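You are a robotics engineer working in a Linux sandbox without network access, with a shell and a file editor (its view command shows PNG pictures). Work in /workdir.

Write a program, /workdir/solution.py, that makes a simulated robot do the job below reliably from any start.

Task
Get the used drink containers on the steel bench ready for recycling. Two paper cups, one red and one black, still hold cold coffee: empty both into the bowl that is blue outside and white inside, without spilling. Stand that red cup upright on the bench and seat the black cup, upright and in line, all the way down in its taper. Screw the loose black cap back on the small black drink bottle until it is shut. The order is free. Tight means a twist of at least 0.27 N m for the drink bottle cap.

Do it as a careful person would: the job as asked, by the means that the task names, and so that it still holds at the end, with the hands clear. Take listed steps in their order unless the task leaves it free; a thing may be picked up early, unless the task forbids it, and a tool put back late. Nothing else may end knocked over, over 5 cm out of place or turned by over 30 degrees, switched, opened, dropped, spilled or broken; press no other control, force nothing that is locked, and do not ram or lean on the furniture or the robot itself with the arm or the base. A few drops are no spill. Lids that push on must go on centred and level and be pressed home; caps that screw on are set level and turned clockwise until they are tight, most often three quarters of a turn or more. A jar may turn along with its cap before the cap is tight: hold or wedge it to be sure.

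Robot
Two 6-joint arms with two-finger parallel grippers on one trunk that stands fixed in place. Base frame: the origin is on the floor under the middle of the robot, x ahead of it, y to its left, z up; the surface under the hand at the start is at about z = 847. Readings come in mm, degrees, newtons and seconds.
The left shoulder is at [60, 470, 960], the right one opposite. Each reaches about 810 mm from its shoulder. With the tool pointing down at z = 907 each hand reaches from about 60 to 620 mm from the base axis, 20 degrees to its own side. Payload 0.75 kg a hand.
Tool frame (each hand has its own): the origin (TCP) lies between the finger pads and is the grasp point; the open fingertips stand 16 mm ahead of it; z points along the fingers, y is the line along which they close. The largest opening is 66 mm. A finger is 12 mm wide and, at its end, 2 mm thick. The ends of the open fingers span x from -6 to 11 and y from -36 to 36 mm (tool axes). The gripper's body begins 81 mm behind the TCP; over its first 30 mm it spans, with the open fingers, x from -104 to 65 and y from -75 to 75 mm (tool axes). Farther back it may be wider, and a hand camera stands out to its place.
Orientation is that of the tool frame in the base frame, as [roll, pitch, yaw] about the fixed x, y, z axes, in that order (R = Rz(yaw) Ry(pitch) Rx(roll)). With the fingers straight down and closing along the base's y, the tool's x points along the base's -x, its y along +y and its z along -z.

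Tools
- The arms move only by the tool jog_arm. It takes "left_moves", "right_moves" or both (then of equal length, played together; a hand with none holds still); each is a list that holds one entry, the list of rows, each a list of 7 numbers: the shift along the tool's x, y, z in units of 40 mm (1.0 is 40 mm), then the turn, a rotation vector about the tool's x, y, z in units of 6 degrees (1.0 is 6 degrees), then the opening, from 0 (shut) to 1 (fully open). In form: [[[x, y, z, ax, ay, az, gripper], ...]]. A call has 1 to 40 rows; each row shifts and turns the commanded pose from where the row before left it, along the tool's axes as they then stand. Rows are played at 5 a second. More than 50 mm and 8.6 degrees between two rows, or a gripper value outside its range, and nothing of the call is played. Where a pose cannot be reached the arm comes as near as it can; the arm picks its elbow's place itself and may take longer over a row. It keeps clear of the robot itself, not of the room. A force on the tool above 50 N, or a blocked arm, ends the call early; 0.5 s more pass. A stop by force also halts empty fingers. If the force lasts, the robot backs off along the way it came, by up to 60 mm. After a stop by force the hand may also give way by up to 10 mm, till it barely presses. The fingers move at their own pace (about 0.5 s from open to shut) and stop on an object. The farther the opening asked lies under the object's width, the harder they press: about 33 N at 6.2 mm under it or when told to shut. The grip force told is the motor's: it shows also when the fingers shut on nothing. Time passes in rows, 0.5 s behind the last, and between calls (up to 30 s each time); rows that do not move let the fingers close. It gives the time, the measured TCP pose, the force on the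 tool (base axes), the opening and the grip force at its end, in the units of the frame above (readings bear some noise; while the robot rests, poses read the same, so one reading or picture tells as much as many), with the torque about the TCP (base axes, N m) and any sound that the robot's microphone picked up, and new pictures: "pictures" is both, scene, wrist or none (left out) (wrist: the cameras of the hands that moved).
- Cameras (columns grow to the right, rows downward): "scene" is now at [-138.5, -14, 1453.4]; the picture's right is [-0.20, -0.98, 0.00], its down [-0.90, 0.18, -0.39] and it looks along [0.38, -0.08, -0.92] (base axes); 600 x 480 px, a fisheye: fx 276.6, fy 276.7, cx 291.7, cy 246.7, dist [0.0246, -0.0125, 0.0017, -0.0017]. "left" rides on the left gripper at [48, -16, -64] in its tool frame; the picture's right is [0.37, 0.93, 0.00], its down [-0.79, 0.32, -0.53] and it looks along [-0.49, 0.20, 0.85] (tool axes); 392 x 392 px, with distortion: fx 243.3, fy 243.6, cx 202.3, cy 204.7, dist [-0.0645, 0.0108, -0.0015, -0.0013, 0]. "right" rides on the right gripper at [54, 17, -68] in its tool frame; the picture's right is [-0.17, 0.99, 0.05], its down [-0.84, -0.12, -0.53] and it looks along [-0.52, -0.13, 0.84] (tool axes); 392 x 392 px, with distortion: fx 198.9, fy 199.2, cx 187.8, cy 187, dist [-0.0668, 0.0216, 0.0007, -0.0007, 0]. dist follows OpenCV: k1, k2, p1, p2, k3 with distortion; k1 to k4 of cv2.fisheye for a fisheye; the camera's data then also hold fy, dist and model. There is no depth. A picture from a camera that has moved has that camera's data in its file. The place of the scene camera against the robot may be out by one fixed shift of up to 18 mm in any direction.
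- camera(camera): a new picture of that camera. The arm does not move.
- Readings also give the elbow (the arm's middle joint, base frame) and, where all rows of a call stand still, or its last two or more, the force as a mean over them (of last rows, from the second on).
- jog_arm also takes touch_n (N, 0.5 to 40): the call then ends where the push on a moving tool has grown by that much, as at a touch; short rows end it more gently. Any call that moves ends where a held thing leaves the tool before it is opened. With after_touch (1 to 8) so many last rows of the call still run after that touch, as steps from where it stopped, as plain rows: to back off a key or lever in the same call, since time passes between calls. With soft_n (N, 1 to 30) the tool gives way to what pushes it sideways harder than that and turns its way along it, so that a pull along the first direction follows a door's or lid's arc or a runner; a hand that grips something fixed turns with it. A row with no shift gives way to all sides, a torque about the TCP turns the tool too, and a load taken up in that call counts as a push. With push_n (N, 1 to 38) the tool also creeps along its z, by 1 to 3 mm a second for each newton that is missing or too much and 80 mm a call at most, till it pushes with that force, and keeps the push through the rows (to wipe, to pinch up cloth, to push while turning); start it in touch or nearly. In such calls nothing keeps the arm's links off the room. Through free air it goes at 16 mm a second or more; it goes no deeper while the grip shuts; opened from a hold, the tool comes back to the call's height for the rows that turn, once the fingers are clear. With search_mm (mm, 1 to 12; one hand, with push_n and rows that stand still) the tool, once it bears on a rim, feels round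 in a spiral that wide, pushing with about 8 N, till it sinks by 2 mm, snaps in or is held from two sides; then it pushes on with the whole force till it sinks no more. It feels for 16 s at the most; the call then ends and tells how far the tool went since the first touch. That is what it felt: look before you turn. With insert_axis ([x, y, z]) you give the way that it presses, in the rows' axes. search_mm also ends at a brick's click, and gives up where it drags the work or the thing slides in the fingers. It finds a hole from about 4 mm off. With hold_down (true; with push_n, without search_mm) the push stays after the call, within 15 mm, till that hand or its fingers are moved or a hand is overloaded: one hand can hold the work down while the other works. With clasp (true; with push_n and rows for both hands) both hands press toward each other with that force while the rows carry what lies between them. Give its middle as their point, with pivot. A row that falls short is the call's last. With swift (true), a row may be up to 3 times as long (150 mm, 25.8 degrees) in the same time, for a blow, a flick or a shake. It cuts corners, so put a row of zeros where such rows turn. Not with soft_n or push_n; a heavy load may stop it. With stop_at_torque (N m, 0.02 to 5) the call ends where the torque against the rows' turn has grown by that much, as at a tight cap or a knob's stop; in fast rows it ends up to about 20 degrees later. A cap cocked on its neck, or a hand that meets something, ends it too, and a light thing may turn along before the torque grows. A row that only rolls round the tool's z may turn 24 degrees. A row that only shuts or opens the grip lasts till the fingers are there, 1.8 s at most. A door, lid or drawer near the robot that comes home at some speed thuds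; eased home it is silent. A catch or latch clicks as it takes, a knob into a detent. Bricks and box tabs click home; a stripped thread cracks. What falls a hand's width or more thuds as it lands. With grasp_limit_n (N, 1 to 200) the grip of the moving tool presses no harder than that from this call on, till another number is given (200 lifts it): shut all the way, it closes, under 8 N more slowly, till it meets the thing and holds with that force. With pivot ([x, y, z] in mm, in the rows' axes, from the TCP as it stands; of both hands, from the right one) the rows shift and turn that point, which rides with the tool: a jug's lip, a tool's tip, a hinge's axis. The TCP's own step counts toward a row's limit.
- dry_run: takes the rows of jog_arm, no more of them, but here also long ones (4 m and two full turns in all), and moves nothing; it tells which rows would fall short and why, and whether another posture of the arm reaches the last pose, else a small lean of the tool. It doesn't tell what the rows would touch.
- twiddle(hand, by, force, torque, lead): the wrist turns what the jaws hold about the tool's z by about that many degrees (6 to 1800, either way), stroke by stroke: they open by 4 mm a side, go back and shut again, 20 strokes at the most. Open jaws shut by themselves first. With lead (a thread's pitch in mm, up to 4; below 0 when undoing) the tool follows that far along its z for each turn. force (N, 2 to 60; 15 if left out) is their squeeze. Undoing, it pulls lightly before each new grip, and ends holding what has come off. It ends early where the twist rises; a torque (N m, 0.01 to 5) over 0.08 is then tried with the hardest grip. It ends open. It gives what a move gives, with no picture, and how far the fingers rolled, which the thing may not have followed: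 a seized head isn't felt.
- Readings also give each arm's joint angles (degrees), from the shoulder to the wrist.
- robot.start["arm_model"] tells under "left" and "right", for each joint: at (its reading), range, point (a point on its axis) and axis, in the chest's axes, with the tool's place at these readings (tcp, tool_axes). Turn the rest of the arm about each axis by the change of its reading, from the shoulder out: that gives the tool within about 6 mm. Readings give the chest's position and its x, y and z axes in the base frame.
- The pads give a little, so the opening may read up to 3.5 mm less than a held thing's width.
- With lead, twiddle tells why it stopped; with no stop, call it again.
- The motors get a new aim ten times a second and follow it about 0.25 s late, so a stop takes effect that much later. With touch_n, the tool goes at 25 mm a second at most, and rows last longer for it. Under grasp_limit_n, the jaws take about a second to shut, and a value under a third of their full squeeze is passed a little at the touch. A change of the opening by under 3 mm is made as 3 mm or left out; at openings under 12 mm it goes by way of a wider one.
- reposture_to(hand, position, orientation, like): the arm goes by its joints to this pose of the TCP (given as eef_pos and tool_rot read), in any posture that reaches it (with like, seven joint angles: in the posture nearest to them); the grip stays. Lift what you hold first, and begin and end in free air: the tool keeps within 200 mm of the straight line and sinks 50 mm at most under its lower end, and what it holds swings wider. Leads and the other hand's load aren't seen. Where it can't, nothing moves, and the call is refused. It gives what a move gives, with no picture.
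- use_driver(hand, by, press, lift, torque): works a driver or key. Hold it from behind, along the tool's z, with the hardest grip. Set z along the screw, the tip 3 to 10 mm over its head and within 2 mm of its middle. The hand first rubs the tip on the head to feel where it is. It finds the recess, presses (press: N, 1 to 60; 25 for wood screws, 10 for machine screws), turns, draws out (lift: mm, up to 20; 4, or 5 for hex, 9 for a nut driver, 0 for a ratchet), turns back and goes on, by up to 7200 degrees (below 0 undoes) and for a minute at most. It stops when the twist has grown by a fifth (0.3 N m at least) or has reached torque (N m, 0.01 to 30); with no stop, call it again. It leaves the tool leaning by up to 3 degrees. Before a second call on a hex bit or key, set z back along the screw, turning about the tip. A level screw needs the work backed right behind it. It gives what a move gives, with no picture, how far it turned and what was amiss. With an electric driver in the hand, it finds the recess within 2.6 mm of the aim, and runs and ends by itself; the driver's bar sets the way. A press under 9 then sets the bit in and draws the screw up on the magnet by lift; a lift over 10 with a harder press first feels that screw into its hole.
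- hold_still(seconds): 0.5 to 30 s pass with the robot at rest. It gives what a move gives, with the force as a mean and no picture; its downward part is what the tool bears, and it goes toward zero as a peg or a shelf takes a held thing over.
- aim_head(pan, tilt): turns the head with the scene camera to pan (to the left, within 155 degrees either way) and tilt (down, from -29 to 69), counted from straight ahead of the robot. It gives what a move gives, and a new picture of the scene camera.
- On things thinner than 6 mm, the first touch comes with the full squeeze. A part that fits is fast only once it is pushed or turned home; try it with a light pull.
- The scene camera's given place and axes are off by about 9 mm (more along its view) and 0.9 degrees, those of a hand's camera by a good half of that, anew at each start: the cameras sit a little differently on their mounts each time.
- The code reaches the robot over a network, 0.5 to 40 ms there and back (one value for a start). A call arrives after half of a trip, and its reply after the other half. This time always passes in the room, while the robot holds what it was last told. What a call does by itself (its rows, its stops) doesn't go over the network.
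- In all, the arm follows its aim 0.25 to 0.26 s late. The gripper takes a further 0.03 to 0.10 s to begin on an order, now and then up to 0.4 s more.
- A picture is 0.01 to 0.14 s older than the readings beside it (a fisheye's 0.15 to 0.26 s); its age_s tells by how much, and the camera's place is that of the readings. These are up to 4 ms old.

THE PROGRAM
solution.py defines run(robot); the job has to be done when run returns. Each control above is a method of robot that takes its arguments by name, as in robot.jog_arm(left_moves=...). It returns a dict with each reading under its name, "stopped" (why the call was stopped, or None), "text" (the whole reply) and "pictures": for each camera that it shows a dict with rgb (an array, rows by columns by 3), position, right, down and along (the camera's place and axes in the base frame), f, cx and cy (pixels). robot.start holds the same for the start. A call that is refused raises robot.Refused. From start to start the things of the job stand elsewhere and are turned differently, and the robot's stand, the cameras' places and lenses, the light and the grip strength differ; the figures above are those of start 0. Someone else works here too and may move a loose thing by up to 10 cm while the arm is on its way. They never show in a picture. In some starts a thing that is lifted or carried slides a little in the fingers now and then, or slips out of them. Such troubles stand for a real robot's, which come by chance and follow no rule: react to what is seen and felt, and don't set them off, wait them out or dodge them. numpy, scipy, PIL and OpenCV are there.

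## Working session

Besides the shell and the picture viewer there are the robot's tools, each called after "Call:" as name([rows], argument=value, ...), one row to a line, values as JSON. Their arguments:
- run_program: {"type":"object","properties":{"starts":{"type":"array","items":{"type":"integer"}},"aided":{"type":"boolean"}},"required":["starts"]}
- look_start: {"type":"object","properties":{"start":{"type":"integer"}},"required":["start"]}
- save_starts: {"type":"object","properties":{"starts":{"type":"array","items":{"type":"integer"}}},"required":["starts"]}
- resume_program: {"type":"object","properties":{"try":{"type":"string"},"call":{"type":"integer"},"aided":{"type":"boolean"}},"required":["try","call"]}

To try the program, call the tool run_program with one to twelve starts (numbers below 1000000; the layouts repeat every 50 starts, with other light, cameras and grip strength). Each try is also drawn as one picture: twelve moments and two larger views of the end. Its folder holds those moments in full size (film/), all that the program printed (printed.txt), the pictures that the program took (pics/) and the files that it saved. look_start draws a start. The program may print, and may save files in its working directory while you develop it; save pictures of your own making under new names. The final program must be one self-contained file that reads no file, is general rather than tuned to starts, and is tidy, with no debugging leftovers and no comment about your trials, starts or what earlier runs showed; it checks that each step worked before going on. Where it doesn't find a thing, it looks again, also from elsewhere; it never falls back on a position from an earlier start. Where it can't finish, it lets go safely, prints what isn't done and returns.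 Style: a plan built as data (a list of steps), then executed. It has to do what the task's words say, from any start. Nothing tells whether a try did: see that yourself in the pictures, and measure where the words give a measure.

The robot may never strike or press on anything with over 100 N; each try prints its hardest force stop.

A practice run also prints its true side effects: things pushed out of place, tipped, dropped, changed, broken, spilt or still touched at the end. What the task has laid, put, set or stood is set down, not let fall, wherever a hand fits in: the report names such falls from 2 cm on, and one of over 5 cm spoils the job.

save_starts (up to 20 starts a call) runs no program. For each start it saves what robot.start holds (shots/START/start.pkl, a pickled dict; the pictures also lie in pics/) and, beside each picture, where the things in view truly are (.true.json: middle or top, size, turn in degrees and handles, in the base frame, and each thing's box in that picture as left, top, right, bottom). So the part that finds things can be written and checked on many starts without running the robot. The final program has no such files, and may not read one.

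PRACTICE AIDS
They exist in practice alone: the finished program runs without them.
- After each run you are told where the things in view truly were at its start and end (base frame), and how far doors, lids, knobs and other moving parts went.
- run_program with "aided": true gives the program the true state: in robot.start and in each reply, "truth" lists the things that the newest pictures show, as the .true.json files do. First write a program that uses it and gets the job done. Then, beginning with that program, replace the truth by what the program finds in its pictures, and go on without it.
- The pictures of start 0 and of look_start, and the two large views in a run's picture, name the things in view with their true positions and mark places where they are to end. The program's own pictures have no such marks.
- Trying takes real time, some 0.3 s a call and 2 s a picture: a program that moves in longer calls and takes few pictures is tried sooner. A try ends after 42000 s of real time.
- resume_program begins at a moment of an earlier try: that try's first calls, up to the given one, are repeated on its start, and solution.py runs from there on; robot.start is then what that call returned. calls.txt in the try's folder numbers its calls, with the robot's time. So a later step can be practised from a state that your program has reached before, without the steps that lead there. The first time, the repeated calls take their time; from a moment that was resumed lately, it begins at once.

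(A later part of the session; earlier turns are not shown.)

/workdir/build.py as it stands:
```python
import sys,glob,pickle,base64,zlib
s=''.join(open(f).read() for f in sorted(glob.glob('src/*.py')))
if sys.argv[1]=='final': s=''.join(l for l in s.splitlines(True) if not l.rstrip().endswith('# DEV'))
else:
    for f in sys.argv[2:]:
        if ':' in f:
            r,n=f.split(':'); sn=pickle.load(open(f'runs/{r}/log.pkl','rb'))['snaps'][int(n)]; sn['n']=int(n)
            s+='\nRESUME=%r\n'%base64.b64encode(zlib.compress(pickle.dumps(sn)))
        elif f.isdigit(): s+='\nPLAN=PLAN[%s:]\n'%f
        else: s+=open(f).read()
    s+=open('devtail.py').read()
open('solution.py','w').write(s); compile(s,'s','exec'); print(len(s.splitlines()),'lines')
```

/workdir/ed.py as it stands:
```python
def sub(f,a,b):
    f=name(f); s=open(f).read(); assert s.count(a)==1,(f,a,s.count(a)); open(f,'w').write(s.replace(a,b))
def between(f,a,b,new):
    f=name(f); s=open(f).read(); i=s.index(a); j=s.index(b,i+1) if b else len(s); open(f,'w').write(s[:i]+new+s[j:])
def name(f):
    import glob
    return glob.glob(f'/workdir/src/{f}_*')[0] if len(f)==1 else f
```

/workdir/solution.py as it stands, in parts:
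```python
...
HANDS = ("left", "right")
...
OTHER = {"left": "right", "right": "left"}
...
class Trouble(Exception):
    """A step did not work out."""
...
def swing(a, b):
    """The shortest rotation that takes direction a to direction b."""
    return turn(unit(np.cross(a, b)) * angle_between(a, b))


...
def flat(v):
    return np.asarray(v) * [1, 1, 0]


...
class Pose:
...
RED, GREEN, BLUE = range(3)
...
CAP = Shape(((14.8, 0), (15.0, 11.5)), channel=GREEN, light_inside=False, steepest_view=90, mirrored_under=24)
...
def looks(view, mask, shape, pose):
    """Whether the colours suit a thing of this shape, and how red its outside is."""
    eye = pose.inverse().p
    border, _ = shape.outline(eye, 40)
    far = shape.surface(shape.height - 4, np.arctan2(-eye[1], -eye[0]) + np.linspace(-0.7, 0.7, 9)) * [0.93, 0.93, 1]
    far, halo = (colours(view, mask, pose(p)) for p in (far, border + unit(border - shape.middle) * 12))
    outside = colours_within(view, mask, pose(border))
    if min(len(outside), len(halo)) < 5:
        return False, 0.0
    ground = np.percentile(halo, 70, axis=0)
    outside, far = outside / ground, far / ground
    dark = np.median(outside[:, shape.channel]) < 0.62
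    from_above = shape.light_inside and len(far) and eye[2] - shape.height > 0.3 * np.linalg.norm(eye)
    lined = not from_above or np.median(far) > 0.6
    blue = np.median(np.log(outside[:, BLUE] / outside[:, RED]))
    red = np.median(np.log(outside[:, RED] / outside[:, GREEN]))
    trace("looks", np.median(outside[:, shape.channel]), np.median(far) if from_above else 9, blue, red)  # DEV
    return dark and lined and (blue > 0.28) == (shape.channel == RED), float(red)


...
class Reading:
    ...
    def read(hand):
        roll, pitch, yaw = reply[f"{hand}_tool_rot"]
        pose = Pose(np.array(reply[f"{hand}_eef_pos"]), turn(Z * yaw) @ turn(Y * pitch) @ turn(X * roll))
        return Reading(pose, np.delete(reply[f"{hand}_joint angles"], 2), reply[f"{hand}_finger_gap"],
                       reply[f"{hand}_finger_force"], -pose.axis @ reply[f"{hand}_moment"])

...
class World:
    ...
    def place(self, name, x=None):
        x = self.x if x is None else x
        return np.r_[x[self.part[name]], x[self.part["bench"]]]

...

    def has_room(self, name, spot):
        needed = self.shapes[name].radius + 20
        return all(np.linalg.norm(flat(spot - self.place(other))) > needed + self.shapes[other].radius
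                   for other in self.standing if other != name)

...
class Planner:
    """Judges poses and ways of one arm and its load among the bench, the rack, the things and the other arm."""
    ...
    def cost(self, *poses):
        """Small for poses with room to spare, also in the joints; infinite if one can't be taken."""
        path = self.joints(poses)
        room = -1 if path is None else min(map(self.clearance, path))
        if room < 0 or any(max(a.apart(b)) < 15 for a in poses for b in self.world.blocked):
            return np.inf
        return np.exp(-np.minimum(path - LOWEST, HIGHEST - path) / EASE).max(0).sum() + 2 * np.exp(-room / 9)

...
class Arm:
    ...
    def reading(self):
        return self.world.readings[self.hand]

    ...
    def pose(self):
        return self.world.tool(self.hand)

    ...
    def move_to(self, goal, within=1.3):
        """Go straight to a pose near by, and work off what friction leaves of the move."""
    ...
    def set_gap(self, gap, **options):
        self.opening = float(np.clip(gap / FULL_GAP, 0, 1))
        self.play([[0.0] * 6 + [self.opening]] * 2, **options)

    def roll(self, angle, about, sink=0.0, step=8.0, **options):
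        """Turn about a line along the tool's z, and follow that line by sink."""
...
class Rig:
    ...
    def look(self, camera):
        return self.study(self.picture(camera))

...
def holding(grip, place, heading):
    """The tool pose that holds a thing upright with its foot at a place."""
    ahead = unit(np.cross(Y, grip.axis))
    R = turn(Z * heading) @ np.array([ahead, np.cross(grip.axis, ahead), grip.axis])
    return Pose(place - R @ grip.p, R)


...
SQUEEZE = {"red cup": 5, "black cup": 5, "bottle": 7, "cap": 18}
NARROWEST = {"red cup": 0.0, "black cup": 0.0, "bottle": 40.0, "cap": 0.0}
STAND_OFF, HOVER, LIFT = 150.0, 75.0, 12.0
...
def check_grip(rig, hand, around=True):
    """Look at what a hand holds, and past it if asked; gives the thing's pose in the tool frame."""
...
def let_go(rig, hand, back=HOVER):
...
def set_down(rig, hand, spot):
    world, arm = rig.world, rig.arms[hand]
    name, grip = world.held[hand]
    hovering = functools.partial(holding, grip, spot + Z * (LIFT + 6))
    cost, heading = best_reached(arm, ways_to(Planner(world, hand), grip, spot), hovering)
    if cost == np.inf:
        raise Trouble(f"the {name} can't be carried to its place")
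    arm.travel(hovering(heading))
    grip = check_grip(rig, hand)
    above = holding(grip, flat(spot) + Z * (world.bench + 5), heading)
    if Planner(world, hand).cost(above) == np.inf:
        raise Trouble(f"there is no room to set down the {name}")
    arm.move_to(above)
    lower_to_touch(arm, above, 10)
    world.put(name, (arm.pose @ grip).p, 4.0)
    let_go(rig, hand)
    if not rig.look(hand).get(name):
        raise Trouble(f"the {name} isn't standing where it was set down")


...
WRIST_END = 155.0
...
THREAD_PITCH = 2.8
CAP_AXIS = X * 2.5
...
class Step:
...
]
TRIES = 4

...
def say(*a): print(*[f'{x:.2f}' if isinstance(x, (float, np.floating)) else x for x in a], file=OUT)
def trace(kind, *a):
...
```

```bash
cd /workdir && cat src/g_cups.py
```

```text
# ---------------------------------------------------------------- the cups

POURING_PACE = 11.0
DRAINED_TILT = 92.0
PRESSING_GRIPS = [grip_at(NESTED_CUP + 56, pitch, (0, 0, 0)) for pitch in (35, 45)]


def pour_poses(grip, bowl, heading, side, steepest, short):
    """Tool poses that tip a cup forward and to one side, with its lip a little short of the bowl's middle.

    The farther forward it tips, the better the stream clears the lower finger, and the steeper the tool must stand.
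    """
    level, ahead = holding(grip, bowl, heading).R, turn(Z * heading) @ X
    sine, cosine = -level[2, 2], np.hypot(*level[:2, 2])
    poses = []
    for tilt in np.radians(np.linspace(0.01, 108, 13)):
        fall = sine * np.cos(tilt) + cosine * np.sin(tilt) * np.cos(np.radians(45))
        fall = np.clip(fall, np.sin(np.radians(26)), np.sin(np.radians(steepest)))
        lip = np.arccos(np.clip((fall - sine * np.cos(tilt)) / (cosine * np.sin(tilt)), 0, 1))
        R = turn(turn(Z * (90 + side * np.degrees(lip))) @ ahead * np.degrees(tilt)) @ level
        R = turn(Z * (heading - heading_of(R[:, 2]))) @ R
        cup = Pose(np.zeros(3), R) @ grip
        stream = cup(Z * CUP.height) + unit(flat(cup.axis)) * (CUP.radius * cup.axis[2] + 6) + short * ahead
        poses.append(Pose(bowl - flat(stream) + Z * (BOWL.height + 12 - cup(CUP.rings())[:, 2].min()), R))
    return poses


def ways_to_pour(planner, grip, bowl):
    """The cost of each manner of pouring, and its arguments for pour_poses."""
    return [(planner.cost(*pour_poses(grip, bowl, heading, side, *style)[::2]) + extra, (heading, side, *style))
            for heading in headings(planner.hand, bowl) for side in (-1, 1)
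            for *style, extra in ((58, 3, 0), (50, 10, 0.25), (43, 17, 0.7), (36, 26, 1.8))]


def best_pours(world, name):
    """For each hand and grip that can empty a cup: the cost, the hand, the grip and the tool's poses."""
    bowl, pours = world.place("bowl"), []
    for hand, grip in itertools.product(HANDS, CUP_GRIPS):
        cost, manner = cheapest(ways_to_pour(Planner(world, hand, [name], (name, grip)), grip, bowl))
        if cost < np.inf:
            pours.append((cost, hand, grip, pour_poses(grip, bowl, *manner)))
    if not pours:
        raise Trouble("no hand can pour into the bowl")
    return pours


def carry_over(rig, hand, target, plan):
    """Carry a cup to the first of the poses that plan(grip, place) gives for a thing, and give these poses.

    The thing is looked at from a little way off and from above, and followed if it has been moved.
    """
    world, arm = rig.world, rig.arms[hand]
    for _ in range(4):
        if target not in world.standing:
            break
        place = world.place(target)
        over = plan(world.held[hand][1], place)[0]
        stand_off = over.shifted(-unit(flat(over.axis)) * (world.shapes[target].radius + 45))
        if Planner(world, hand).cost(stand_off) < np.inf:
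            arm.travel(stand_off)
            world.loosen(target, 1.5)
            check_grip(rig, hand)
        if world.stands_at(target, place):
            arm.travel(plan(world.held[hand][1], world.place(target))[0])
            grip = check_grip(rig, hand)
            rig.look("scene")
            if world.stands_at(target, place):
                return plan(grip, world.place(target))
    raise Trouble(f"the {target} isn't where it was")


def empty_cup(rig, name):
    """Take a cup, first moving it to where the better hand for pouring gets at it, and tip it out over the bowl."""
    world = rig.world
    rig.locate(name, "bowl")
    pours = best_pours(world, name)

    def best_pourer(place):
        return cheapest((cost - cheapest(pours)[0] + reach_cost(world, hand, name, grip, place), hand, grip, poses[0])
                        for cost, hand, grip, poses in pours)

    def plan(grip, bowl):
        cost, manner = best_reached(arm, ways_to_pour(Planner(world, hand), grip, bowl),
                                    lambda manner: pour_poses(grip, bowl, *manner)[0])
        if cost == np.inf:
            raise Trouble(f"the {hand} hand can't pour into the bowl")
        trace("pour", hand, cost, np.array(manner))  # DEV
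        return pour_poses(grip, bowl, *manner)

    carry_out(rig, *plan_shift(rig, world, name, lambda place: best_pourer(place)[0]))
    _, hand, grip, onward = best_pourer(world.place(name))
    arm = rig.arms[hand]
    take(rig, hand, name, grip, onward)
    poses = carry_over(rig, hand, "bowl", plan)
    arm.slide(*poses, pace=POURING_PACE)
    rig.call("hold_still", seconds=2.5)
    tilt = angle_between(arm.pose.R @ check_grip(rig, hand, around=False).axis, Z)
    trace("tilt", tilt)  # DEV
    reached = int(np.argmin([arm.pose.apart(pose)[1] for pose in poses]))
    arm.slide(*poses[reached::-1], pace=BRISK)
    if tilt < DRAINED_TILT:
        raise Trouble(f"the {name} didn't tip far enough")


def nesting_poses(grip, place, heading):
    """Tool poses with a cup over the one at a place, as deep in it as the fingertips allow, and left behind."""
    fingertips = grip.inverse()(finger_corners(0, 1, [0]))[:, 2].min()
    over, inside = (holding(grip, place + Z * height, heading)
                    for height in (CUP.height + 14, max(CUP.height + 5 - fingertips, NESTED_CUP)))
    return over, inside, backed_off(inside, HOVER)


def ways_to_nest(world, hand, grip, place):
    planner = Planner(world, hand, ["red cup", "black cup"], ("black cup", grip))
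    return [(planner.cost(*nesting_poses(grip, place, heading)), heading) for heading in headings(hand, place)]


def stand_red_cup(rig):
    """Stand the red cup where the black one can be put into it, and out of the way of the work that follows."""
    hand = rig.world.carrier("red cup")
    if not hand:
        return rig.locate("red cup")
    resting, cleared = rig.at_rest({}), rig.at_rest({"black cup": None})
    _, pourer, grip, pour = cheapest(
        (cost + min(reach_cost(resting, side, "black cup", grip), WORTH_A_MOVE), side, grip, poses)
        for cost, side, grip, poses in best_pours(cleared, "black cup"))
    _, capping = plan_capping(rig, cleared)

    def hindrance(spot):
        then, later = resting.imagined({"red cup": spot}), cleared.imagined({"red cup": spot})
        costs = [reach_cost(then, pourer, "black cup", grip),
                 Planner(later, pourer, (), ("black cup", grip)).cost(*pour[::4])]
        return np.minimum(costs + (capping.costs(later) if capping else []), 6).sum()

    def cost_at(spot):
        return min(cheapest(ways_to_nest(cleared, pourer, grip, spot))[0], 4) + hindrance(spot) - least

    least = hindrance(None)
    put_away(rig, hand, cost_at)
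    rig.park(hand)


def check_red_cup(rig):
    if rig.world.shows_coffee(rig.locate("red cup"), "red cup"):
        empty_cup(rig, "red cup")
        stand_red_cup(rig)
        raise Trouble("there was coffee left in the red cup")


def nest_cups(rig):
    """Lower the black cup into the red one, and leave it there."""
    world = rig.world

    def best_nester(place):
        return cheapest((cost + cheapest(ways_to_nest(world, hand, grip, place))[0], hand, grip)
                        for cost, hand, grip in takes)

    def plan(grip, place):
        cost, heading = best_reached(arm, ways_to_nest(world, hand, grip, place),
                                     lambda heading: nesting_poses(grip, place, heading)[0])
        if cost == np.inf:
            raise Trouble(f"the {hand} hand can't get over the red cup")
        return nesting_poses(grip, place, heading)

    hand = world.carrier("black cup")
    if not hand:
        rig.locate("red cup", "black cup")
        takes = [(reach_cost(world, hand, "black cup", grip), hand, grip) for hand in HANDS for grip in CUP_GRIPS]
        carry_out(rig, *plan_shift(rig, world, "red cup", lambda place: best_nester(place)[0]))
        _, hand, grip = best_nester(world.place("red cup"))
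        take(rig, hand, "black cup", grip)
    arm = rig.arms[hand]
    over, inside, _ = carry_over(rig, hand, "red cup", plan)
    arm.move_to(over)
    arm.slide(inside)
    trace("nested", arm.pose.p - inside.p)  # DEV
    if (arm.pose @ check_grip(rig, hand, around=False)).p[2] > world.bench + CUP.height - 8:
        arm.slide(arm.pose.shifted(Z * 20))
        raise Trouble("the black cup didn't go into the red one")
    world.shapes["red cup"] = CUP_STACK
    world.loosen("red cup", 3.0)
    let_go(rig, hand)


def press_cup_home(rig):
    """Take the upper cup by its rim, push it down until the fingers slide, and measure how it sits."""
    world = rig.world
    _, hand, grip = cheapest((reach_cost(world, hand, "red cup", grip)
                              + np.linalg.norm(rig.arms[hand].pose.p - world.place("red cup")) / 100, hand, grip)
                             for hand in HANDS for grip in PRESSING_GRIPS)
    arm = rig.arms[hand]
    close_on(rig, hand, "red cup", grip)
    lower_to_touch(arm, arm.pose, 4)
    let_go(rig, hand)
    view = rig.picture(hand)
    spacing = world.rim_spacing(view) if rig.study(view).get("red cup") else np.inf
    trace("sits", spacing, rig)  # DEV
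    if spacing > NESTED_CUP + 4:
        raise Trouble("the black cup isn't seen to sit right down in the red one")
    rig.park(hand)
```

```bash
cd /workdir && cat > /tmp/e.py <<'E'
from ed import *
sub('b', '''    """Whether the colours suit a thing of this shape, and how red its outside is."""
''', '''    """Whether the colours suit a thing of this shape, and how red its outside is.

    From low down a thing is seen against the room, which may be darker than it, so that any colours will do.
    """
''')
sub('b', "    return dark and lined and (blue > 0.28) == (shape.channel == RED), float(red)",
         "    return eye[2] < 1.4 * shape.height or dark and lined and (blue > 0.28) == (shape.channel == RED), float(red)")
sub('f', '"bottle": 40.0', '"bottle": 42.0')
sub('f', '''    hovering = functools.partial(holding, grip, spot + Z * (LIFT + 6))
    cost, heading''', '''    hovering = functools.partial(holding, grip, spot + Z * (LIFT + 6))
    rig.look("scene")
    cost, heading''')
sub('f', '''    if cost == np.inf:
        raise Trouble(f"the {name} can't be carried to its place")''', '''    if cost == np.inf or not world.has_room(name, spot, 8):
        raise Trouble(f"the {name} can't be carried to its place")''')
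sub('f', '''    grip = check_grip(rig, hand)
    above = holding(grip, flat(spot) + Z * (world.bench + 5), heading)
    if Planner(world, hand).cost(above) == np.inf:''', '''    grip = check_grip(rig, hand)
    rig.look("scene")
    above = holding(grip, flat(spot) + Z * (world.bench + 5), heading)
    if Planner(world, hand).cost(above) == np.inf or not world.has_room(name, spot, 8):''')
sub('c', '''    def has_room(self, name, spot):
        needed = self.shapes[name].radius + 20''', '''    def has_room(self, name, spot, margin=20):
        needed = self.shapes[name].radius + margin''')
sub('i', 'TRIES = 4', 'TRIES = 6')
E
PYTHONPATH=. python3 /tmp/e.py
cat > exp_tail.py <<'E'

# stronger push with a lighter hold, then find the crack threshold
def exp_tight(rig):
    hand = next(hand for hand in HANDS if rig.arms[hand].engaged == "cap")
    arm, holder = rig.arms[hand], rig.arms[OTHER[hand]]
    holder.set_gap(NARROWEST["bottle"], grasp_limit_n=16)
    say('HOLD', holder.reading.gap, holder.reading.squeeze)
    centre = flat(rig.world.place("bottle")) + Z * (arm.pose.p[2] - 1)
    arm.set_gap(2 * CAP.radius + 14)
    arm.roll(-WRIST_END - arm.wound, np.zeros(3))
    plumb = swing(arm.pose.axis, -Z) @ arm.pose.R
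    arm.move_to(Pose(centre - plumb @ CAP_AXIS, plumb))
    arm.set_gap(0, grasp_limit_n=30)
    say('CAPGRIP', arm.reading.gap, arm.reading.squeeze)
    arm.roll(2 * WRIST_END - 35, CAP_AXIS, THREAD_PITCH + 5, step=7, stop_at_torque=0.09)
    z = arm.pose.p[2]
    arm.roll(1, CAP_AXIS, 20, step=0.25)
    for i in range(12):
        arm.roll(2, CAP_AXIS)
        r = [c for c in DEVS['calls'] if 'clock' in c[2]][-1][2]
        say('TW', arm.reading.twist, 'Fz', r[hand + '_contact_force'][2], 'sank', z - arm.pose.p[2], 'gap', arm.reading.gap, holder.reading.gap)
        if arm.reading.twist > 0.5: break
    trace("twist", arm.wound, rig)
    arm.roll(-1, CAP_AXIS, -17, step=0.5)
    let_go(rig, hand, back=35)
    for limit in (8, 9, 10, 11, 12, 13, 14, 16, 18, 20, 23, 26, 30, 35):
        holder.set_gap(0, grasp_limit_n=limit)
        r = [c for c in DEVS['calls'] if 'clock' in c[2]][-1][2]
        say('RAMP', limit, holder.reading.gap, holder.reading.squeeze, 'CRACK' if 'crack' in r['text'] else '')
        if 'crack' in r['text']: break
    raise SystemError
PLAN = [PLAN[0], PLAN[7], Step('exp', exp_tight, after=(PLAN[7].what,))]
E
python3 build.py dev exp_tail.py && python3 -c "import ast;ast.parse(open('solution.py').read())"
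```

```text
1988 lines
```

Call:
run_program(starts=[77,35,59,81,53,56,34,26,109,82,27,63], aided=true)

```text
start 77: the program ran to its end; ended at 207 s after 153 calls; force stops 0; side effects: litter bottle is still touched; picture: runs/035_start77/film.png
truly, at the start (base frame, mm): used paper cup middle [321.0, 31.0, 875.0], turned -158.0 degrees; used bowl middle [476.0, 28.0, 880.0], turned -7.0 degrees; steel bench top top [635.0, 426.0, 846.0], turned -90.0 degrees; used paper cup middle [340.0, 132.0, 875.0], turned -178.0 degrees; empty drink bottle middle [452.0, -119.0, 927.0], turned 166.0 degrees; drink bottle cap middle [385.0, -168.0, 852.0], turned -129.0 degrees; used fork middle [461.0, 321.0, 857.0], turned -123.0 degrees; used teaspoon middle [548.0, 274.0, 853.0], turned -111.0 degrees
truly, at the end (base frame, mm): used paper cup middle [321.0, 31.0, 875.0], turned -158.0 degrees; used bowl middle [476.0, 28.0, 880.0], turned -7.0 degrees; steel bench top top [635.0, 426.0, 846.0], turned -90.0 degrees; used paper cup middle [340.0, 132.0, 875.0], turned -178.0 degrees; empty drink bottle middle [314.0, -78.0, 927.0], turned 141.0 degrees; drink bottle cap middle [314.0, -79.0, 1006.0], turned -16.0 degrees; used teaspoon middle [548.0, 274.0, 853.0], turned -111.0 degrees; used fork middle [461.0, 321.0, 857.0], turned -123.0 degrees
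_run(robot)
         ~~~~^^^^^^^
  File "solution.py", line 1891, in run
    if not set(step.after) & set(to_do) and attempt(rig, step):
                                            ~~~~~~~^^^^^^^^^^^
  File "solution.py", line 1879, in attempt
    step.action(rig, *step.arguments)
    ~~~~~~~~~~~^^^^^^^^^^^^^^^^^^^^^^
  File "solution.py", line 1925, in exp_tight
    raise SystemError
SystemError

start 35: the program ran to its end; ended at 217 s after 147 calls; force stops 0; side effects: litter bottle is still touched; picture: runs/035_start35/film.png
truly, at the start (base frame, mm): used paper cup middle [284.0, 48.0, 877.0], turned -81.0 degrees; used bowl middle [442.0, -62.0, 882.0], turned -67.0 degrees; steel bench top top [620.0, 395.0, 848.0], turned -92.0 degrees; used paper cup middle [376.0, 280.0, 877.0], turned 179.0 degrees; empty drink bottle middle [568.0, -153.0, 929.0], turned -87.0 degrees; drink bottle cap middle [356.0, -178.0, 854.0], turned -127.0 degrees; used fork middle [520.0, 327.0, 859.0], turned -115.0 degrees
truly, at the end (base frame, mm): used paper cup middle [284.0, 48.0, 877.0], turned -81.0 degrees; used bowl middle [442.0, -62.0, 882.0], turned -67.0 degrees; steel bench top top [620.0, 395.0, 848.0], turned -92.0 degrees; used paper cup middle [376.0, 280.0, 877.0], turned 179.0 degrees; empty drink bottle middle [295.0, -80.0, 929.0], turned -159.0 degrees; drink bottle cap middle [295.0, -80.0, 1008.0], turned -144.0 degrees
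truly, parts that move: steel bench drawer slides from 0 (shut) to 605 (open) mm: 0 at the start, 0 to 0 on the way, 0 at the end; dryer start button slides from 0 (shut) to 4 (open) mm: -0 at the start, -0 to -0 on the way, -0 at the end
_run(robot)
         ~~~~^^^^^^^
  File "solution.py", line 1891, in run
    if not set(step.after) & set(to_do) and attempt(rig, step):
                                            ~~~~~~~^^^^^^^^^^^
  File "solution.py", line 1879, in attempt
    step.action(rig, *step.arguments)
    ~~~~~~~~~~~^^^^^^^^^^^^^^^^^^^^^^
  File "solution.py", line 1925, in exp_tight
    raise SystemError
SystemError

start 59: the program ran to its end; ended at 46 s after 27 calls; force stops 0; side effects: none; picture: runs/035_start59/film.png
truly, at the start (base frame, mm): used paper cup middle [437.0, 59.0, 889.0], turned 104.0 degrees; used bowl middle [661.0, 136.0, 894.0], turned 160.0 degrees; steel bench top top [721.0, 500.0, 860.0], turned -87.0 degrees; used paper cup middle [426.0, 167.0, 889.0], turned -59.0 degrees; empty drink bottle middle [722.0, -173.0, 941.0], turned -76.0 degrees; drink bottle cap middle [515.0, -112.0, 866.0], turned -36.0 degrees
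truly, at the end (base frame, mm): used paper cup middle [437.0, 59.0, 889.0], turned 104.0 degrees; used bowl middle [661.0, 136.0, 894.0], turned 160.0 degrees; steel bench top top [721.0, 500.0, 860.0], turned -87.0 degrees; used paper cup middle [426.0, 167.0, 889.0], turned -59.0 degrees; empty drink bottle middle [722.0, -173.0, 941.0], turned -76.0 degrees
Trying to set the cap on the bottle: the things can't be brought within reach
Trying to set the cap on the bottle: the things can't be brought within reach
Trying to set the cap on the bottle: the things can't be brought within reach
Trying to set the cap on the bottle: the things can't be brought within reach
Trying to set the cap on the bottle: the things can't be brought within reach
Trying to set the cap on the bottle: the things can't be brought within reach
Not done: set the cap on the bottle; exp

start 81: the program ran to its end; ended at 235 s after 168 calls; force stops 0; side effects: litter bottle is still touched; picture: runs/035_start81/film.png
truly, at the start (base frame, mm): used paper cup middle [461.0, 90.0, 870.0], turned -10.0 degrees; used bowl middle [569.0, 28.0, 874.0], turned -93.0 degrees; steel bench top top [709.0, 422.0, 840.0], turned -97.0 degrees; used paper cup middle [527.0, 269.0, 870.0], turned 104.0 degrees; empty drink bottle middle [555.0, -182.0, 921.0], turned -4.0 degrees; drink bottle cap middle [391.0, -142.0, 846.0], turned -78.0 degrees
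truly, at the end (base frame, mm): used paper cup middle [461.0, 90.0, 870.0], turned -10.0 degrees; used bowl middle [569.0, 28.0, 874.0], turned -93.0 degrees; steel bench top top [709.0, 422.0, 840.0], turned -97.0 degrees; used paper cup middle [527.0, 269.0, 870.0], turned 104.0 degrees; empty drink bottle middle [348.0, -62.0, 922.0], turned -24.0 degrees; drink bottle cap middle [348.0, -64.0, 1000.0], turned 37.0 degrees
_run(robot)
         ~~~~^^^^^^^
  File "solution.py", line 1891, in run
    if not set(step.after) & set(to_do) and attempt(rig, step):
                                            ~~~~~~~^^^^^^^^^^^
  File "solution.py", line 1879, in attempt
    step.action(rig, *step.arguments)
    ~~~~~~~~~~~^^^^^^^^^^^^^^^^^^^^^^
  File "solution.py", line 1925, in exp_tight
    raise SystemError
SystemError

start 53: the program ran to its end; ended at 258 s after 192 calls; force stops 0; side effects: litter bottle is still touched; picture: runs/035_start53/film.png
truly, at the start (base frame, mm): used paper cup middle [364.0, -37.0, 888.0], turned 166.0 degrees; used bowl middle [501.0, 147.0, 893.0], turned -172.0 degrees; steel bench top top [597.0, 476.0, 859.0], turned -87.0 degrees; used paper cup middle [309.0, 114.0, 888.0], turned -91.0 degrees; empty drink bottle middle [435.0, -44.0, 940.0], turned 174.0 degrees; drink bottle cap middle [377.0, -128.0, 865.0], turned -78.0 degrees; used fork middle [448.0, 394.0, 870.0], turned -68.0 degrees; used teaspoon middle [549.0, 413.0, 866.0], turned -85.0 degrees
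truly, at the end (base frame, mm): used paper cup middle [364.0, -37.0, 888.0], turned 166.0 degrees; used bowl middle [501.0, 147.0, 893.0], turned -172.0 degrees; steel bench top top [597.0, 476.0, 859.0], turned -87.0 degrees; used paper cup middle [309.0, 114.0, 888.0], turned -91.0 degrees; empty drink bottle middle [313.0, -99.0, 940.0], turned -175.0 degrees; drink bottle cap middle [313.0, -100.0, 1018.0], turned 36.0 degrees
_run(robot)
         ~~~~^^^^^^^
  File "solution.py", line 1891, in run
    if not set(step.after) & set(to_do) and attempt(rig, step):
                                            ~~~~~~~^^^^^^^^^^^
  File "solution.py", line 1879, in attempt
    step.action(rig, *step.arguments)
    ~~~~~~~~~~~^^^^^^^^^^^^^^^^^^^^^^
  File "solution.py", line 1925, in exp_tight
    raise SystemError
SystemError

start 56: the program ran to its end; ended at 214 s after 167 calls; force stops 0; side effects: litter bottle is still touched; picture: runs/035_start56/film.png
truly, at the start (base frame, mm): used paper cup middle [269.0, 52.0, 885.0], turned -170.0 degrees; used bowl middle [451.0, 71.0, 890.0], turned 112.0 degrees; steel bench top top [613.0, 487.0, 856.0], turned -89.0 degrees; used paper cup middle [352.0, 268.0, 885.0], turned 105.0 degrees; empty drink bottle middle [307.0, -66.0, 937.0], turned 150.0 degrees; used fork middle [438.0, 398.0, 867.0], turned -108.0 degrees; drink bottle cap middle [384.0, -96.0, 862.0], turned -92.0 degrees; used teaspoon middle [538.0, 414.0, 863.0], turned -98.0 degrees
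truly, at the end (base frame, mm): used paper cup middle [269.0, 52.0, 885.0], turned -170.0 degrees; used bowl middle [451.0, 71.0, 890.0], turned 112.0 degrees; steel bench top top [613.0, 487.0, 856.0], turned -89.0 degrees; used paper cup middle [352.0, 268.0, 885.0], turned 105.0 degrees; empty drink bottle middle [301.0, -66.0, 937.0], turned 133.0 degrees; drink bottle cap middle [302.0, -66.0, 1015.0], turned 2.0 degrees; dish rack middle [726.0, -98.0, 918.0], turned -98.0 degrees
_run(robot)
         ~~~~^^^^^^^
  File "solution.py", line 1891, in run
    if not set(step.after) & set(to_do) and attempt(rig, step):
                                            ~~~~~~~^^^^^^^^^^^
  File "solution.py", line 1879, in attempt
    step.action(rig, *step.arguments)
    ~~~~~~~~~~~^^^^^^^^^^^^^^^^^^^^^^
  File "solution.py", line 1925, in exp_tight
    raise SystemError
SystemError

start 34: the program ran to its end; ended at 270 s after 211 calls; force stops 0; side effects: litter bottle broken; litter bottle is still touched; picture: runs/035_start34/film.png
truly, at the start (base frame, mm): used paper cup middle [370.0, -148.0, 873.0], turned 147.0 degrees; used bowl middle [552.0, 81.0, 878.0], turned 102.0 degrees; steel bench top top [616.0, 451.0, 844.0], turned -84.0 degrees; used paper cup middle [375.0, 158.0, 873.0], turned -6.0 degrees; empty drink bottle middle [540.0, -210.0, 925.0], turned -45.0 degrees; drink bottle cap middle [444.0, -166.0, 850.0], turned -103.0 degrees; used fork middle [526.0, 286.0, 854.0], turned -97.0 degrees
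truly, at the end (base frame, mm): used paper cup middle [370.0, -148.0, 873.0], turned 147.0 degrees; used bowl middle [552.0, 81.0, 878.0], turned 102.0 degrees; steel bench top top [616.0, 451.0, 844.0], turned -84.0 degrees; used paper cup middle [375.0, 158.0, 873.0], turned -6.0 degrees; empty drink bottle middle [371.0, -214.0, 925.0], turned -81.0 degrees; drink bottle cap middle [371.0, -216.0, 1003.0], turned -167.0 degrees
_run(robot)
         ~~~~^^^^^^^
  File "solution.py", line 1891, in run
    if not set(step.after) & set(to_do) and attempt(rig, step):
                                            ~~~~~~~^^^^^^^^^^^
  File "solution.py", line 1879, in attempt
    step.action(rig, *step.arguments)
    ~~~~~~~~~~~^^^^^^^^^^^^^^^^^^^^^^
  File "solution.py", line 1925, in exp_tight
    raise SystemError
SystemError

start 26: the program ran to its end; ended at 199 s after 148 calls; force stops 0; side effects: litter bottle is still touched; picture: runs/035_start26/film.png
truly, at the start (base frame, mm): used paper cup middle [355.0, -28.0, 880.0], turned -37.0 degrees; used bowl middle [551.0, 5.0, 885.0], turned -111.0 degrees; steel bench top top [645.0, 356.0, 851.0], turned -85.0 degrees; used paper cup middle [413.0, 121.0, 880.0], turned -35.0 degrees; empty drink bottle middle [459.0, -178.0, 932.0], turned 106.0 degrees; drink bottle cap middle [456.0, -243.0, 857.0], turned -113.0 degrees; used fork middle [532.0, 283.0, 862.0], turned -103.0 degrees
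truly, at the end (base frame, mm): used paper cup middle [355.0, -28.0, 880.0], turned -37.0 degrees; used bowl middle [551.0, 5.0, 885.0], turned -111.0 degrees; steel bench top top [645.0, 356.0, 851.0], turned -85.0 degrees; used paper cup middle [413.0, 121.0, 880.0], turned -35.0 degrees; empty drink bottle middle [373.0, -87.0, 932.0], turned 81.0 degrees; drink bottle cap middle [374.0, -89.0, 1010.0], turned -34.0 degrees; used fork middle [532.0, 283.0, 862.0], turned -103.0 degrees; used teaspoon middle [634.0, 286.0, 858.0], turned -77.0 degrees
truly, parts that move: steel bench drawer slides from 0 (shut) to 605 (open) mm: 0 at the start, 0 to 0 on the way, 0 at the end
_run(robot)
         ~~~~^^^^^^^
  File "solution.py", line 1891, in run
    if not set(step.after) & set(to_do) and attempt(rig, step):
                                            ~~~~~~~^^^^^^^^^^^
  File "solution.py", line 1879, in attempt
    step.action(rig, *step.arguments)
    ~~~~~~~~~~~^^^^^^^^^^^^^^^^^^^^^^
  File "solution.py", line 1925, in exp_tight
    raise SystemError
SystemError

start 109: the program ran to its end; ended at 41 s after 25 calls; force stops 0; side effects: none; picture: runs/035_start109/film.png
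truly, at the start (base frame, mm): used paper cup middle [437.0, 59.0, 889.0], turned 104.0 degrees; used bowl middle [661.0, 136.0, 894.0], turned 160.0 degrees; steel bench top top [721.0, 501.0, 860.0], turned -87.0 degrees; used paper cup middle [426.0, 167.0, 889.0], turned -59.0 degrees; empty drink bottle middle [723.0, -173.0, 941.0], turned -76.0 degrees; drink bottle cap middle [515.0, -112.0, 866.0], turned -36.0 degrees
truly, at the end (base frame, mm): used paper cup middle [437.0, 59.0, 889.0], turned 104.0 degrees; used bowl middle [661.0, 136.0, 894.0], turned 160.0 degrees; steel bench top top [721.0, 501.0, 860.0], turned -87.0 degrees; used paper cup middle [426.0, 167.0, 889.0], turned -59.0 degrees; empty drink bottle middle [723.0, -173.0, 941.0], turned -76.0 degrees
Trying to set the cap on the bottle: the things can't be brought within reach
Trying to set the cap on the bottle: the things can't be brought within reach
Trying to set the cap on the bottle: the things can't be brought within reach
Trying to set the cap on the bottle: the things can't be brought within reach
Trying to set the cap on the bottle: the things can't be brought within reach
Trying to set the cap on the bottle: the things can't be brought within reach
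Not done: set the cap on the bottle; exp

start 82: the program ran to its end; ended at 212 s after 151 calls; force stops 0; side effects: litter bottle is still touched; picture: runs/035_start82/film.png
truly, at the start (base frame, mm): used paper cup middle [372.0, -37.0, 887.0], turned -6.0 degrees; used bowl middle [519.0, -20.0, 892.0], turned 166.0 degrees; steel bench top top [652.0, 393.0, 858.0], turned -92.0 degrees; used paper cup middle [431.0, 179.0, 887.0], turned -70.0 degrees; empty drink bottle middle [386.0, -257.0, 939.0], turned -135.0 degrees; drink bottle cap middle [376.0, -180.0, 864.0], turned -110.0 degrees; used fork middle [478.0, 264.0, 869.0], turned -45.0 degrees
truly, at the end (base frame, mm): used paper cup middle [372.0, -37.0, 887.0], turned -6.0 degrees; used bowl middle [519.0, -20.0, 892.0], turned 166.0 degrees; steel bench top top [652.0, 393.0, 858.0], turned -92.0 degrees; used paper cup middle [431.0, 179.0, 887.0], turned -70.0 degrees; empty drink bottle middle [329.0, -99.0, 940.0], turned -12.0 degrees; drink bottle cap middle [330.0, -100.0, 1018.0], turned 14.0 degrees; used fork middle [478.0, 264.0, 869.0], turned -45.0 degrees
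truly, parts that move: steel bench drawer slides from 0 (shut) to 605 (open) mm: 0 at the start, 0 to 0 on the way, 0 at the end
_run(robot)
         ~~~~^^^^^^^
  File "solution.py", line 1891, in run
    if not set(step.after) & set(to_do) and attempt(rig, step):
                                            ~~~~~~~^^^^^^^^^^^
  File "solution.py", line 1879, in attempt
    step.action(rig, *step.arguments)
    ~~~~~~~~~~~^^^^^^^^^^^^^^^^^^^^^^
  File "solution.py", line 1925, in exp_tight
    raise SystemError
SystemError

start 27: the program ran to its end; ended at 214 s after 148 calls; force stops 0; side effects: litter bottle is still touched; picture: runs/035_start27/film.png
truly, at the start (base frame, mm): used paper cup middle [321.0, 31.0, 875.0], turned -158.0 degrees; used bowl middle [476.0, 28.0, 880.0], turned -7.0 degrees; steel bench top top [635.0, 426.0, 846.0], turned -90.0 degrees; used paper cup middle [340.0, 132.0, 875.0], turned -178.0 degrees; empty drink bottle middle [452.0, -119.0, 927.0], turned 166.0 degrees; drink bottle cap middle [385.0, -168.0, 852.0], turned -129.0 degrees; used fork middle [461.0, 322.0, 857.0], turned -123.0 degrees; used teaspoon middle [548.0, 274.0, 853.0], turned -111.0 degrees
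truly, at the end (base frame, mm): used paper cup middle [321.0, 31.0, 875.0], turned -158.0 degrees; used bowl middle [476.0, 28.0, 880.0], turned -7.0 degrees; steel bench top top [635.0, 426.0, 846.0], turned -90.0 degrees; used paper cup middle [340.0, 132.0, 875.0], turned -178.0 degrees; empty drink bottle middle [309.0, -100.0, 927.0], turned 71.0 degrees; drink bottle cap middle [310.0, -101.0, 1005.0], turned -6.0 degrees; used teaspoon middle [548.0, 274.0, 853.0], turned -111.0 degrees; used fork middle [461.0, 322.0, 857.0], turned -123.0 degrees
_run(robot)
         ~~~~^^^^^^^
  File "solution.py", line 1891, in run
    if not set(step.after) & set(to_do) and attempt(rig, step):
                                            ~~~~~~~^^^^^^^^^^^
  File "solution.py", line 1879, in attempt
    step.action(rig, *step.arguments)
    ~~~~~~~~~~~^^^^^^^^^^^^^^^^^^^^^^
  File "solution.py", line 1925, in exp_tight
    raise SystemError
SystemError

start 63: the program ran to its end; ended at 213 s after 158 calls; force stops 0; side effects: litter bottle was pushed out of place; litter bottle is still touched; picture: runs/035_start63/film.png
truly, at the start (base frame, mm): used paper cup middle [312.0, -62.0, 887.0], turned 83.0 degrees; used bowl middle [531.0, -49.0, 892.0], turned 83.0 degrees; steel bench top top [618.0, 431.0, 858.0], turned -87.0 degrees; used paper cup middle [334.0, 62.0, 887.0], turned 81.0 degrees; empty drink bottle middle [619.0, -241.0, 939.0], turned 1.0 degrees; drink bottle cap middle [390.0, -169.0, 864.0], turned -74.0 degrees; used fork middle [495.0, 288.0, 869.0], turned -72.0 degrees
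truly, at the end (base frame, mm): used paper cup middle [312.0, -62.0, 887.0], turned 83.0 degrees; used bowl middle [531.0, -49.0, 892.0], turned 83.0 degrees; steel bench top top [618.0, 431.0, 858.0], turned -87.0 degrees; used paper cup middle [334.0, 62.0, 887.0], turned 81.0 degrees; empty drink bottle middle [311.0, -174.0, 939.0], turned 127.0 degrees; drink bottle cap middle [312.0, -174.0, 1018.0], turned 0.0 degrees
truly, parts that move: steel bench drawer slides from 0 (shut) to 605 (open) mm: 0 at the start, 0 to 0 on the way, 0 at the end; dryer start button slides from 0 (shut) to 4 (open) mm: -0 at the start, -0 to -0 on the way, -0 at the end
_run(robot)
         ~~~~^^^^^^^
  File "solution.py", line 1891, in run
    if not set(step.after) & set(to_do) and attempt(rig, step):
                                            ~~~~~~~^^^^^^^^^^^
  File "solution.py", line 1879, in attempt
    step.action(rig, *step.arguments)
    ~~~~~~~~~~~^^^^^^^^^^^^^^^^^^^^^^
  File "solution.py", line 1925, in exp_tight
    raise SystemError
SystemError
```

```bash
cd /workdir && for R in runs/035_*; do echo "== $R"; grep -E "^(HOLD|CAPGRIP)" $R/out.txt | tr '\n' ' '; grep -E "^TW" $R/out.txt | awk '{printf "%s(%.0f,%.1f,%s) ",$2,$4,$6,$8} END{print ""}'; grep "^  twist" $R/out.txt | cut -c1-100; grep RAMP $R/out.txt | awk '{printf "%s:%s/%s%s ",$2,$3+0,$4+0,$5} END{print ""}'; grep -E "Trouble|crack" $R/out.txt | cut -c1-140 | uniq; done
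```

```text
== runs/035_start109


 Trouble the things can't be brought within reach
== runs/035_start26
HOLD 43.40 5.80 CAPGRIP 29.40 33.20 0.07(24,0.4,29.40) 0.06(24,0.4,29.40) 0.21(24,0.4,29.40) 0.34(24,0.4,29.40) 0.32(18,0.4,29.40) 0.36(17,0.4,29.40) 0.40(11,0.3,29.40) 0.41(22,0.3,29.40) 0.32(11,0.3,29.40) 0.30(10,0.2,29.40) 0.23(14,-0.1,29.40) 0.39(23,-0.1,29.40) 
  twist 80.40 v35 TRUE cap-bottle [-1.0 -2.0 78.0] yaw 82.0 -34.0 tilt 1 2 est err [ 0.8 -8.5 -0.8]
8:39.8/7.3 9:39.8/6.7 10:39.1/8.4 11:38.9/9 12:38.8/9.5 13:38.4/11.6 14:38.4/11.8 16:38.1/14.9 18:37.9/16.2 20:37.6/19.1 23:37.6/18.9 26:37.2/25 30:36.4/30.8 35:36.4/29.8 
== runs/035_start27
HOLD 43.70 10.10 CAPGRIP 29.70 32.60 0.53(27,0.2,29.70) 
  twist 50.50 v35 TRUE cap-bottle [ 0.0  0.0 78.0] yaw 72.0 -7.0 tilt 0 2 est err [-4.1 -0.3 -2.1]
8:43.7/10.1 9:43.7/9.8 10:43.7/9.9 11:43.7/10.6 12:43.7/10.1 13:43.5/11.5 14:43.5/11.9 16:42.9/14.3 18:42.7/16.3 20:42.1/18.8 23:42.1/18.7 26:41.6/24.4 30:41/30.8 35:41/31.3 
== runs/035_start34
HOLD 42.00 0.00 CAPGRIP 29.30 33.00 0.15(27,0.7,29.40) 0.23(28,0.7,29.40) 0.29(27,0.6,29.40) 0.28(28,0.6,29.40) 0.28(26,0.6,29.40) 0.32(25,0.6,29.40) 0.33(25,0.6,29.40) 0.32(26,0.7,29.40) 0.33(25,0.6,29.40) 0.33(25,0.6,29.40) 0.30(26,0.6,29.40) 0.21(25,0.8,29.40) 
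  twist 133.70 v48 TRUE cap-bottle [ 0.0  0.0 78.0] yaw -80.0 -167.0 tilt 0 1 est err [ 8.1  0.2 -1.
8:41.4/5.5 9:41.4/5.7 10:40.5/9.2 11:40/8.6 12:40/9.4 13:39.6/11.5 14:39.6/11.9 16:39.1/14.9 18:38.8/15.7 20:38.4/18.5 23:38.4/19 26:37.9/24 30:37.4/31.8 35:37.4/31.5 
  c140 t188 w271/23  r 20r {'stop_at_torque': 0.15} z1016.8 F [-0.8 -0.4  2.6] gap 29.80 16.40 stopped in row 20 (left hand): the held thing
== runs/035_start35
HOLD 43.50 7.20 CAPGRIP 29.70 33.30 0.34(24,0.0,29.70) 0.48(25,0.0,29.70) 0.31(24,0.0,29.70) 0.39(24,0.0,29.70) 0.57(24,0.1,29.70) 
  twist 59.80 v36 TRUE cap-bottle [ 0.0  0.0 78.0] yaw -158.0 -144.0 tilt 0 2 est err [8.1 2.9 2.4]
8:42.6/5.5 9:41.9/7.5 10:41.9/7.3 11:41.4/8.8 12:40.9/11.2 13:40.9/11.2 14:40.7/12.5 16:40.2/15 18:40.2/16.1 20:39.8/19 23:39.8/18.2 26:39.3/24.4 30:38.9/31.1 35:38.6/31 
== runs/035_start53
HOLD 43.30 5.00 CAPGRIP 29.30 33.10 0.22(25,0.3,29.30) 0.25(13,0.2,29.30) 0.26(19,0.2,29.30) 0.24(13,0.2,29.30) 0.40(20,0.3,29.30) 0.43(14,0.4,29.30) 0.37(23,0.3,29.30) 0.31(14,0.3,29.30) 0.39(13,0.3,29.30) 0.43(23,0.2,29.30) 0.44(23,0.3,29.30) 0.51(25,0.3,29.30) 
  twist 68.40 v44 TRUE cap-bottle [ 0.0 -1.0 78.0] yaw -174.0 37.0 tilt 0 2 est err [ 9.9  2.1 -1.1]
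8:42.1/6.3 9:42.1/6.8 10:41.5/8.2 11:41.3/9 12:41.2/9.1 13:40.8/11.4 14:40.8/12.3 16:40.3/14.7 18:40.2/16.2 20:39.8/18.9 23:39.8/18.8 26:39.5/25.2 30:38.5/29.9 35:38.5/29.8 
== runs/035_start56
HOLD 43.20 5.20 CAPGRIP 29.60 32.40 0.25(16,0.1,29.60) 0.25(26,0.1,29.60) 0.26(12,0.2,29.60) 0.21(20,0.0,29.60) 0.34(14,0.0,29.60) 0.41(25,0.1,29.60) 0.41(15,0.1,29.60) 0.43(10,0.1,29.60) 0.44(12,0.1,29.60) 0.49(24,0.2,29.60) 0.54(13,0.2,29.60) 
  twist 73.30 v35 TRUE cap-bottle [ 0.0  0.0 78.0] yaw 134.0 2.0 tilt 0 1 est err [18.1  1.3 -1.0]
8:42.6/5.7 9:42/7.7 10:42/7.8 11:41.8/9 12:41.2/12 13:41.2/11.4 14:41.2/12 16:40.6/14.6 18:40.3/15.9 20:40/19.2 23:40/18.8 26:39.7/24.9 30:38.9/31.4 35:38.9/30.8 
== runs/035_start59


 Trouble the things can't be brought within reach
== runs/035_start63
HOLD 47.50 14.40 CAPGRIP 29.40 31.00 0.43(31,0.1,29.40) 0.71(24,0.2,29.40) 
  twist 53.60 v36 TRUE cap-bottle [ 0.0  0.0 78.0] yaw 127.0 -2.0 tilt 0 2 est err [-12.5   5.2  -0.
8:47.5/9.8 9:47.5/9.5 10:47.5/9.4 11:47.5/9.9 12:47.5/10 13:47.2/11.7 14:47.2/11.7 16:46.9/14.5 18:46.9/17.3 20:46.9/17.6 23:46.9/17.9 26:46.2/23.1 30:45.5/29.2 35:45.5/29.6 
== runs/035_start77
HOLD 43.00 8.40 CAPGRIP 29.50 33.30 0.04(26,0.3,29.50) 0.04(19,0.3,29.50) 0.12(18,0.3,29.50) 0.28(14,0.1,29.50) 0.29(25,0.2,29.50) 0.37(18,0.2,29.50) 0.36(18,0.2,29.50) 0.38(14,0.1,29.50) 0.41(24,0.1,29.50) 0.43(16,0.1,29.50) 0.48(18,0.0,29.50) 0.38(20,0.1,29.50) 
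  twist 79.80 v35 TRUE cap-bottle [-1.0 -1.0 78.0] yaw 142.0 -17.0 tilt 1 2 est err [14.3  1.3  2.0]
8:42.5/4.8 9:42.5/4.9 10:41.5/8.4 11:41.2/9.1 12:41/9.3 13:40.8/12 14:40.5/12.2 16:40/15.2 18:40/16.5 20:39.8/18.7 23:39.5/18.5 26:39/24.4 30:38.8/31.8 35:38.8/32.3 
== runs/035_start81
HOLD 43.20 5.00 CAPGRIP 29.60 32.90 0.20(16,0.2,29.60) 0.18(16,0.2,29.60) 0.23(15,0.2,29.60) 0.23(16,0.2,29.60) 0.27(25,0.2,29.60) 0.33(24,0.2,29.60) 0.36(24,0.2,29.60) 0.39(23,0.2,29.60) 0.35(25,0.5,29.60) 0.26(20,0.0,29.60) 0.23(22,0.4,29.60) 0.26(16,0.3,29.60) 
  twist 75.80 v35 TRUE cap-bottle [ 0.0 -2.0 78.0] yaw -23.0 38.0 tilt 2 3 est err [  1.3 -12.2   2.
8:41.8/5.6 9:41.8/5.8 10:41.1/7.9 11:40.8/8.7 12:40.8/9.7 13:40.5/11.6 14:40.5/11.6 16:39.8/14.7 18:39.8/16.5 20:39.4/18.6 23:39.4/18.3 26:39.1/25.5 30:38.1/29.3 35:38.1/29.7 
== runs/035_start82
HOLD 42.90 8.10 CAPGRIP 29.30 32.70 0.27(26,0.2,29.30) 0.34(11,-0.1,29.30) 0.43(19,0.0,29.30) 0.42(8,0.1,29.30) 0.42(20,0.2,29.30) 0.46(20,0.2,29.30) 0.48(14,0.1,29.30) 0.50(14,0.1,29.30) 
  twist 66.60 v35 TRUE cap-bottle [ 0.0  0.0 78.0] yaw -11.0 13.0 tilt 0 2 est err [-1.6  3.8 -0.5]
8:43.3/8.7 9:43.3/9.1 10:43.3/8.2 11:43.3/8.5 12:42.6/11.5 13:42.6/11.3 14:42.6/12.4 16:42.2/14.9 18:41.8/16.3 20:41.4/18.9 23:41.4/18.2 26:41/24.9 30:40.7/31.6 35:40.3/30.7 
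```

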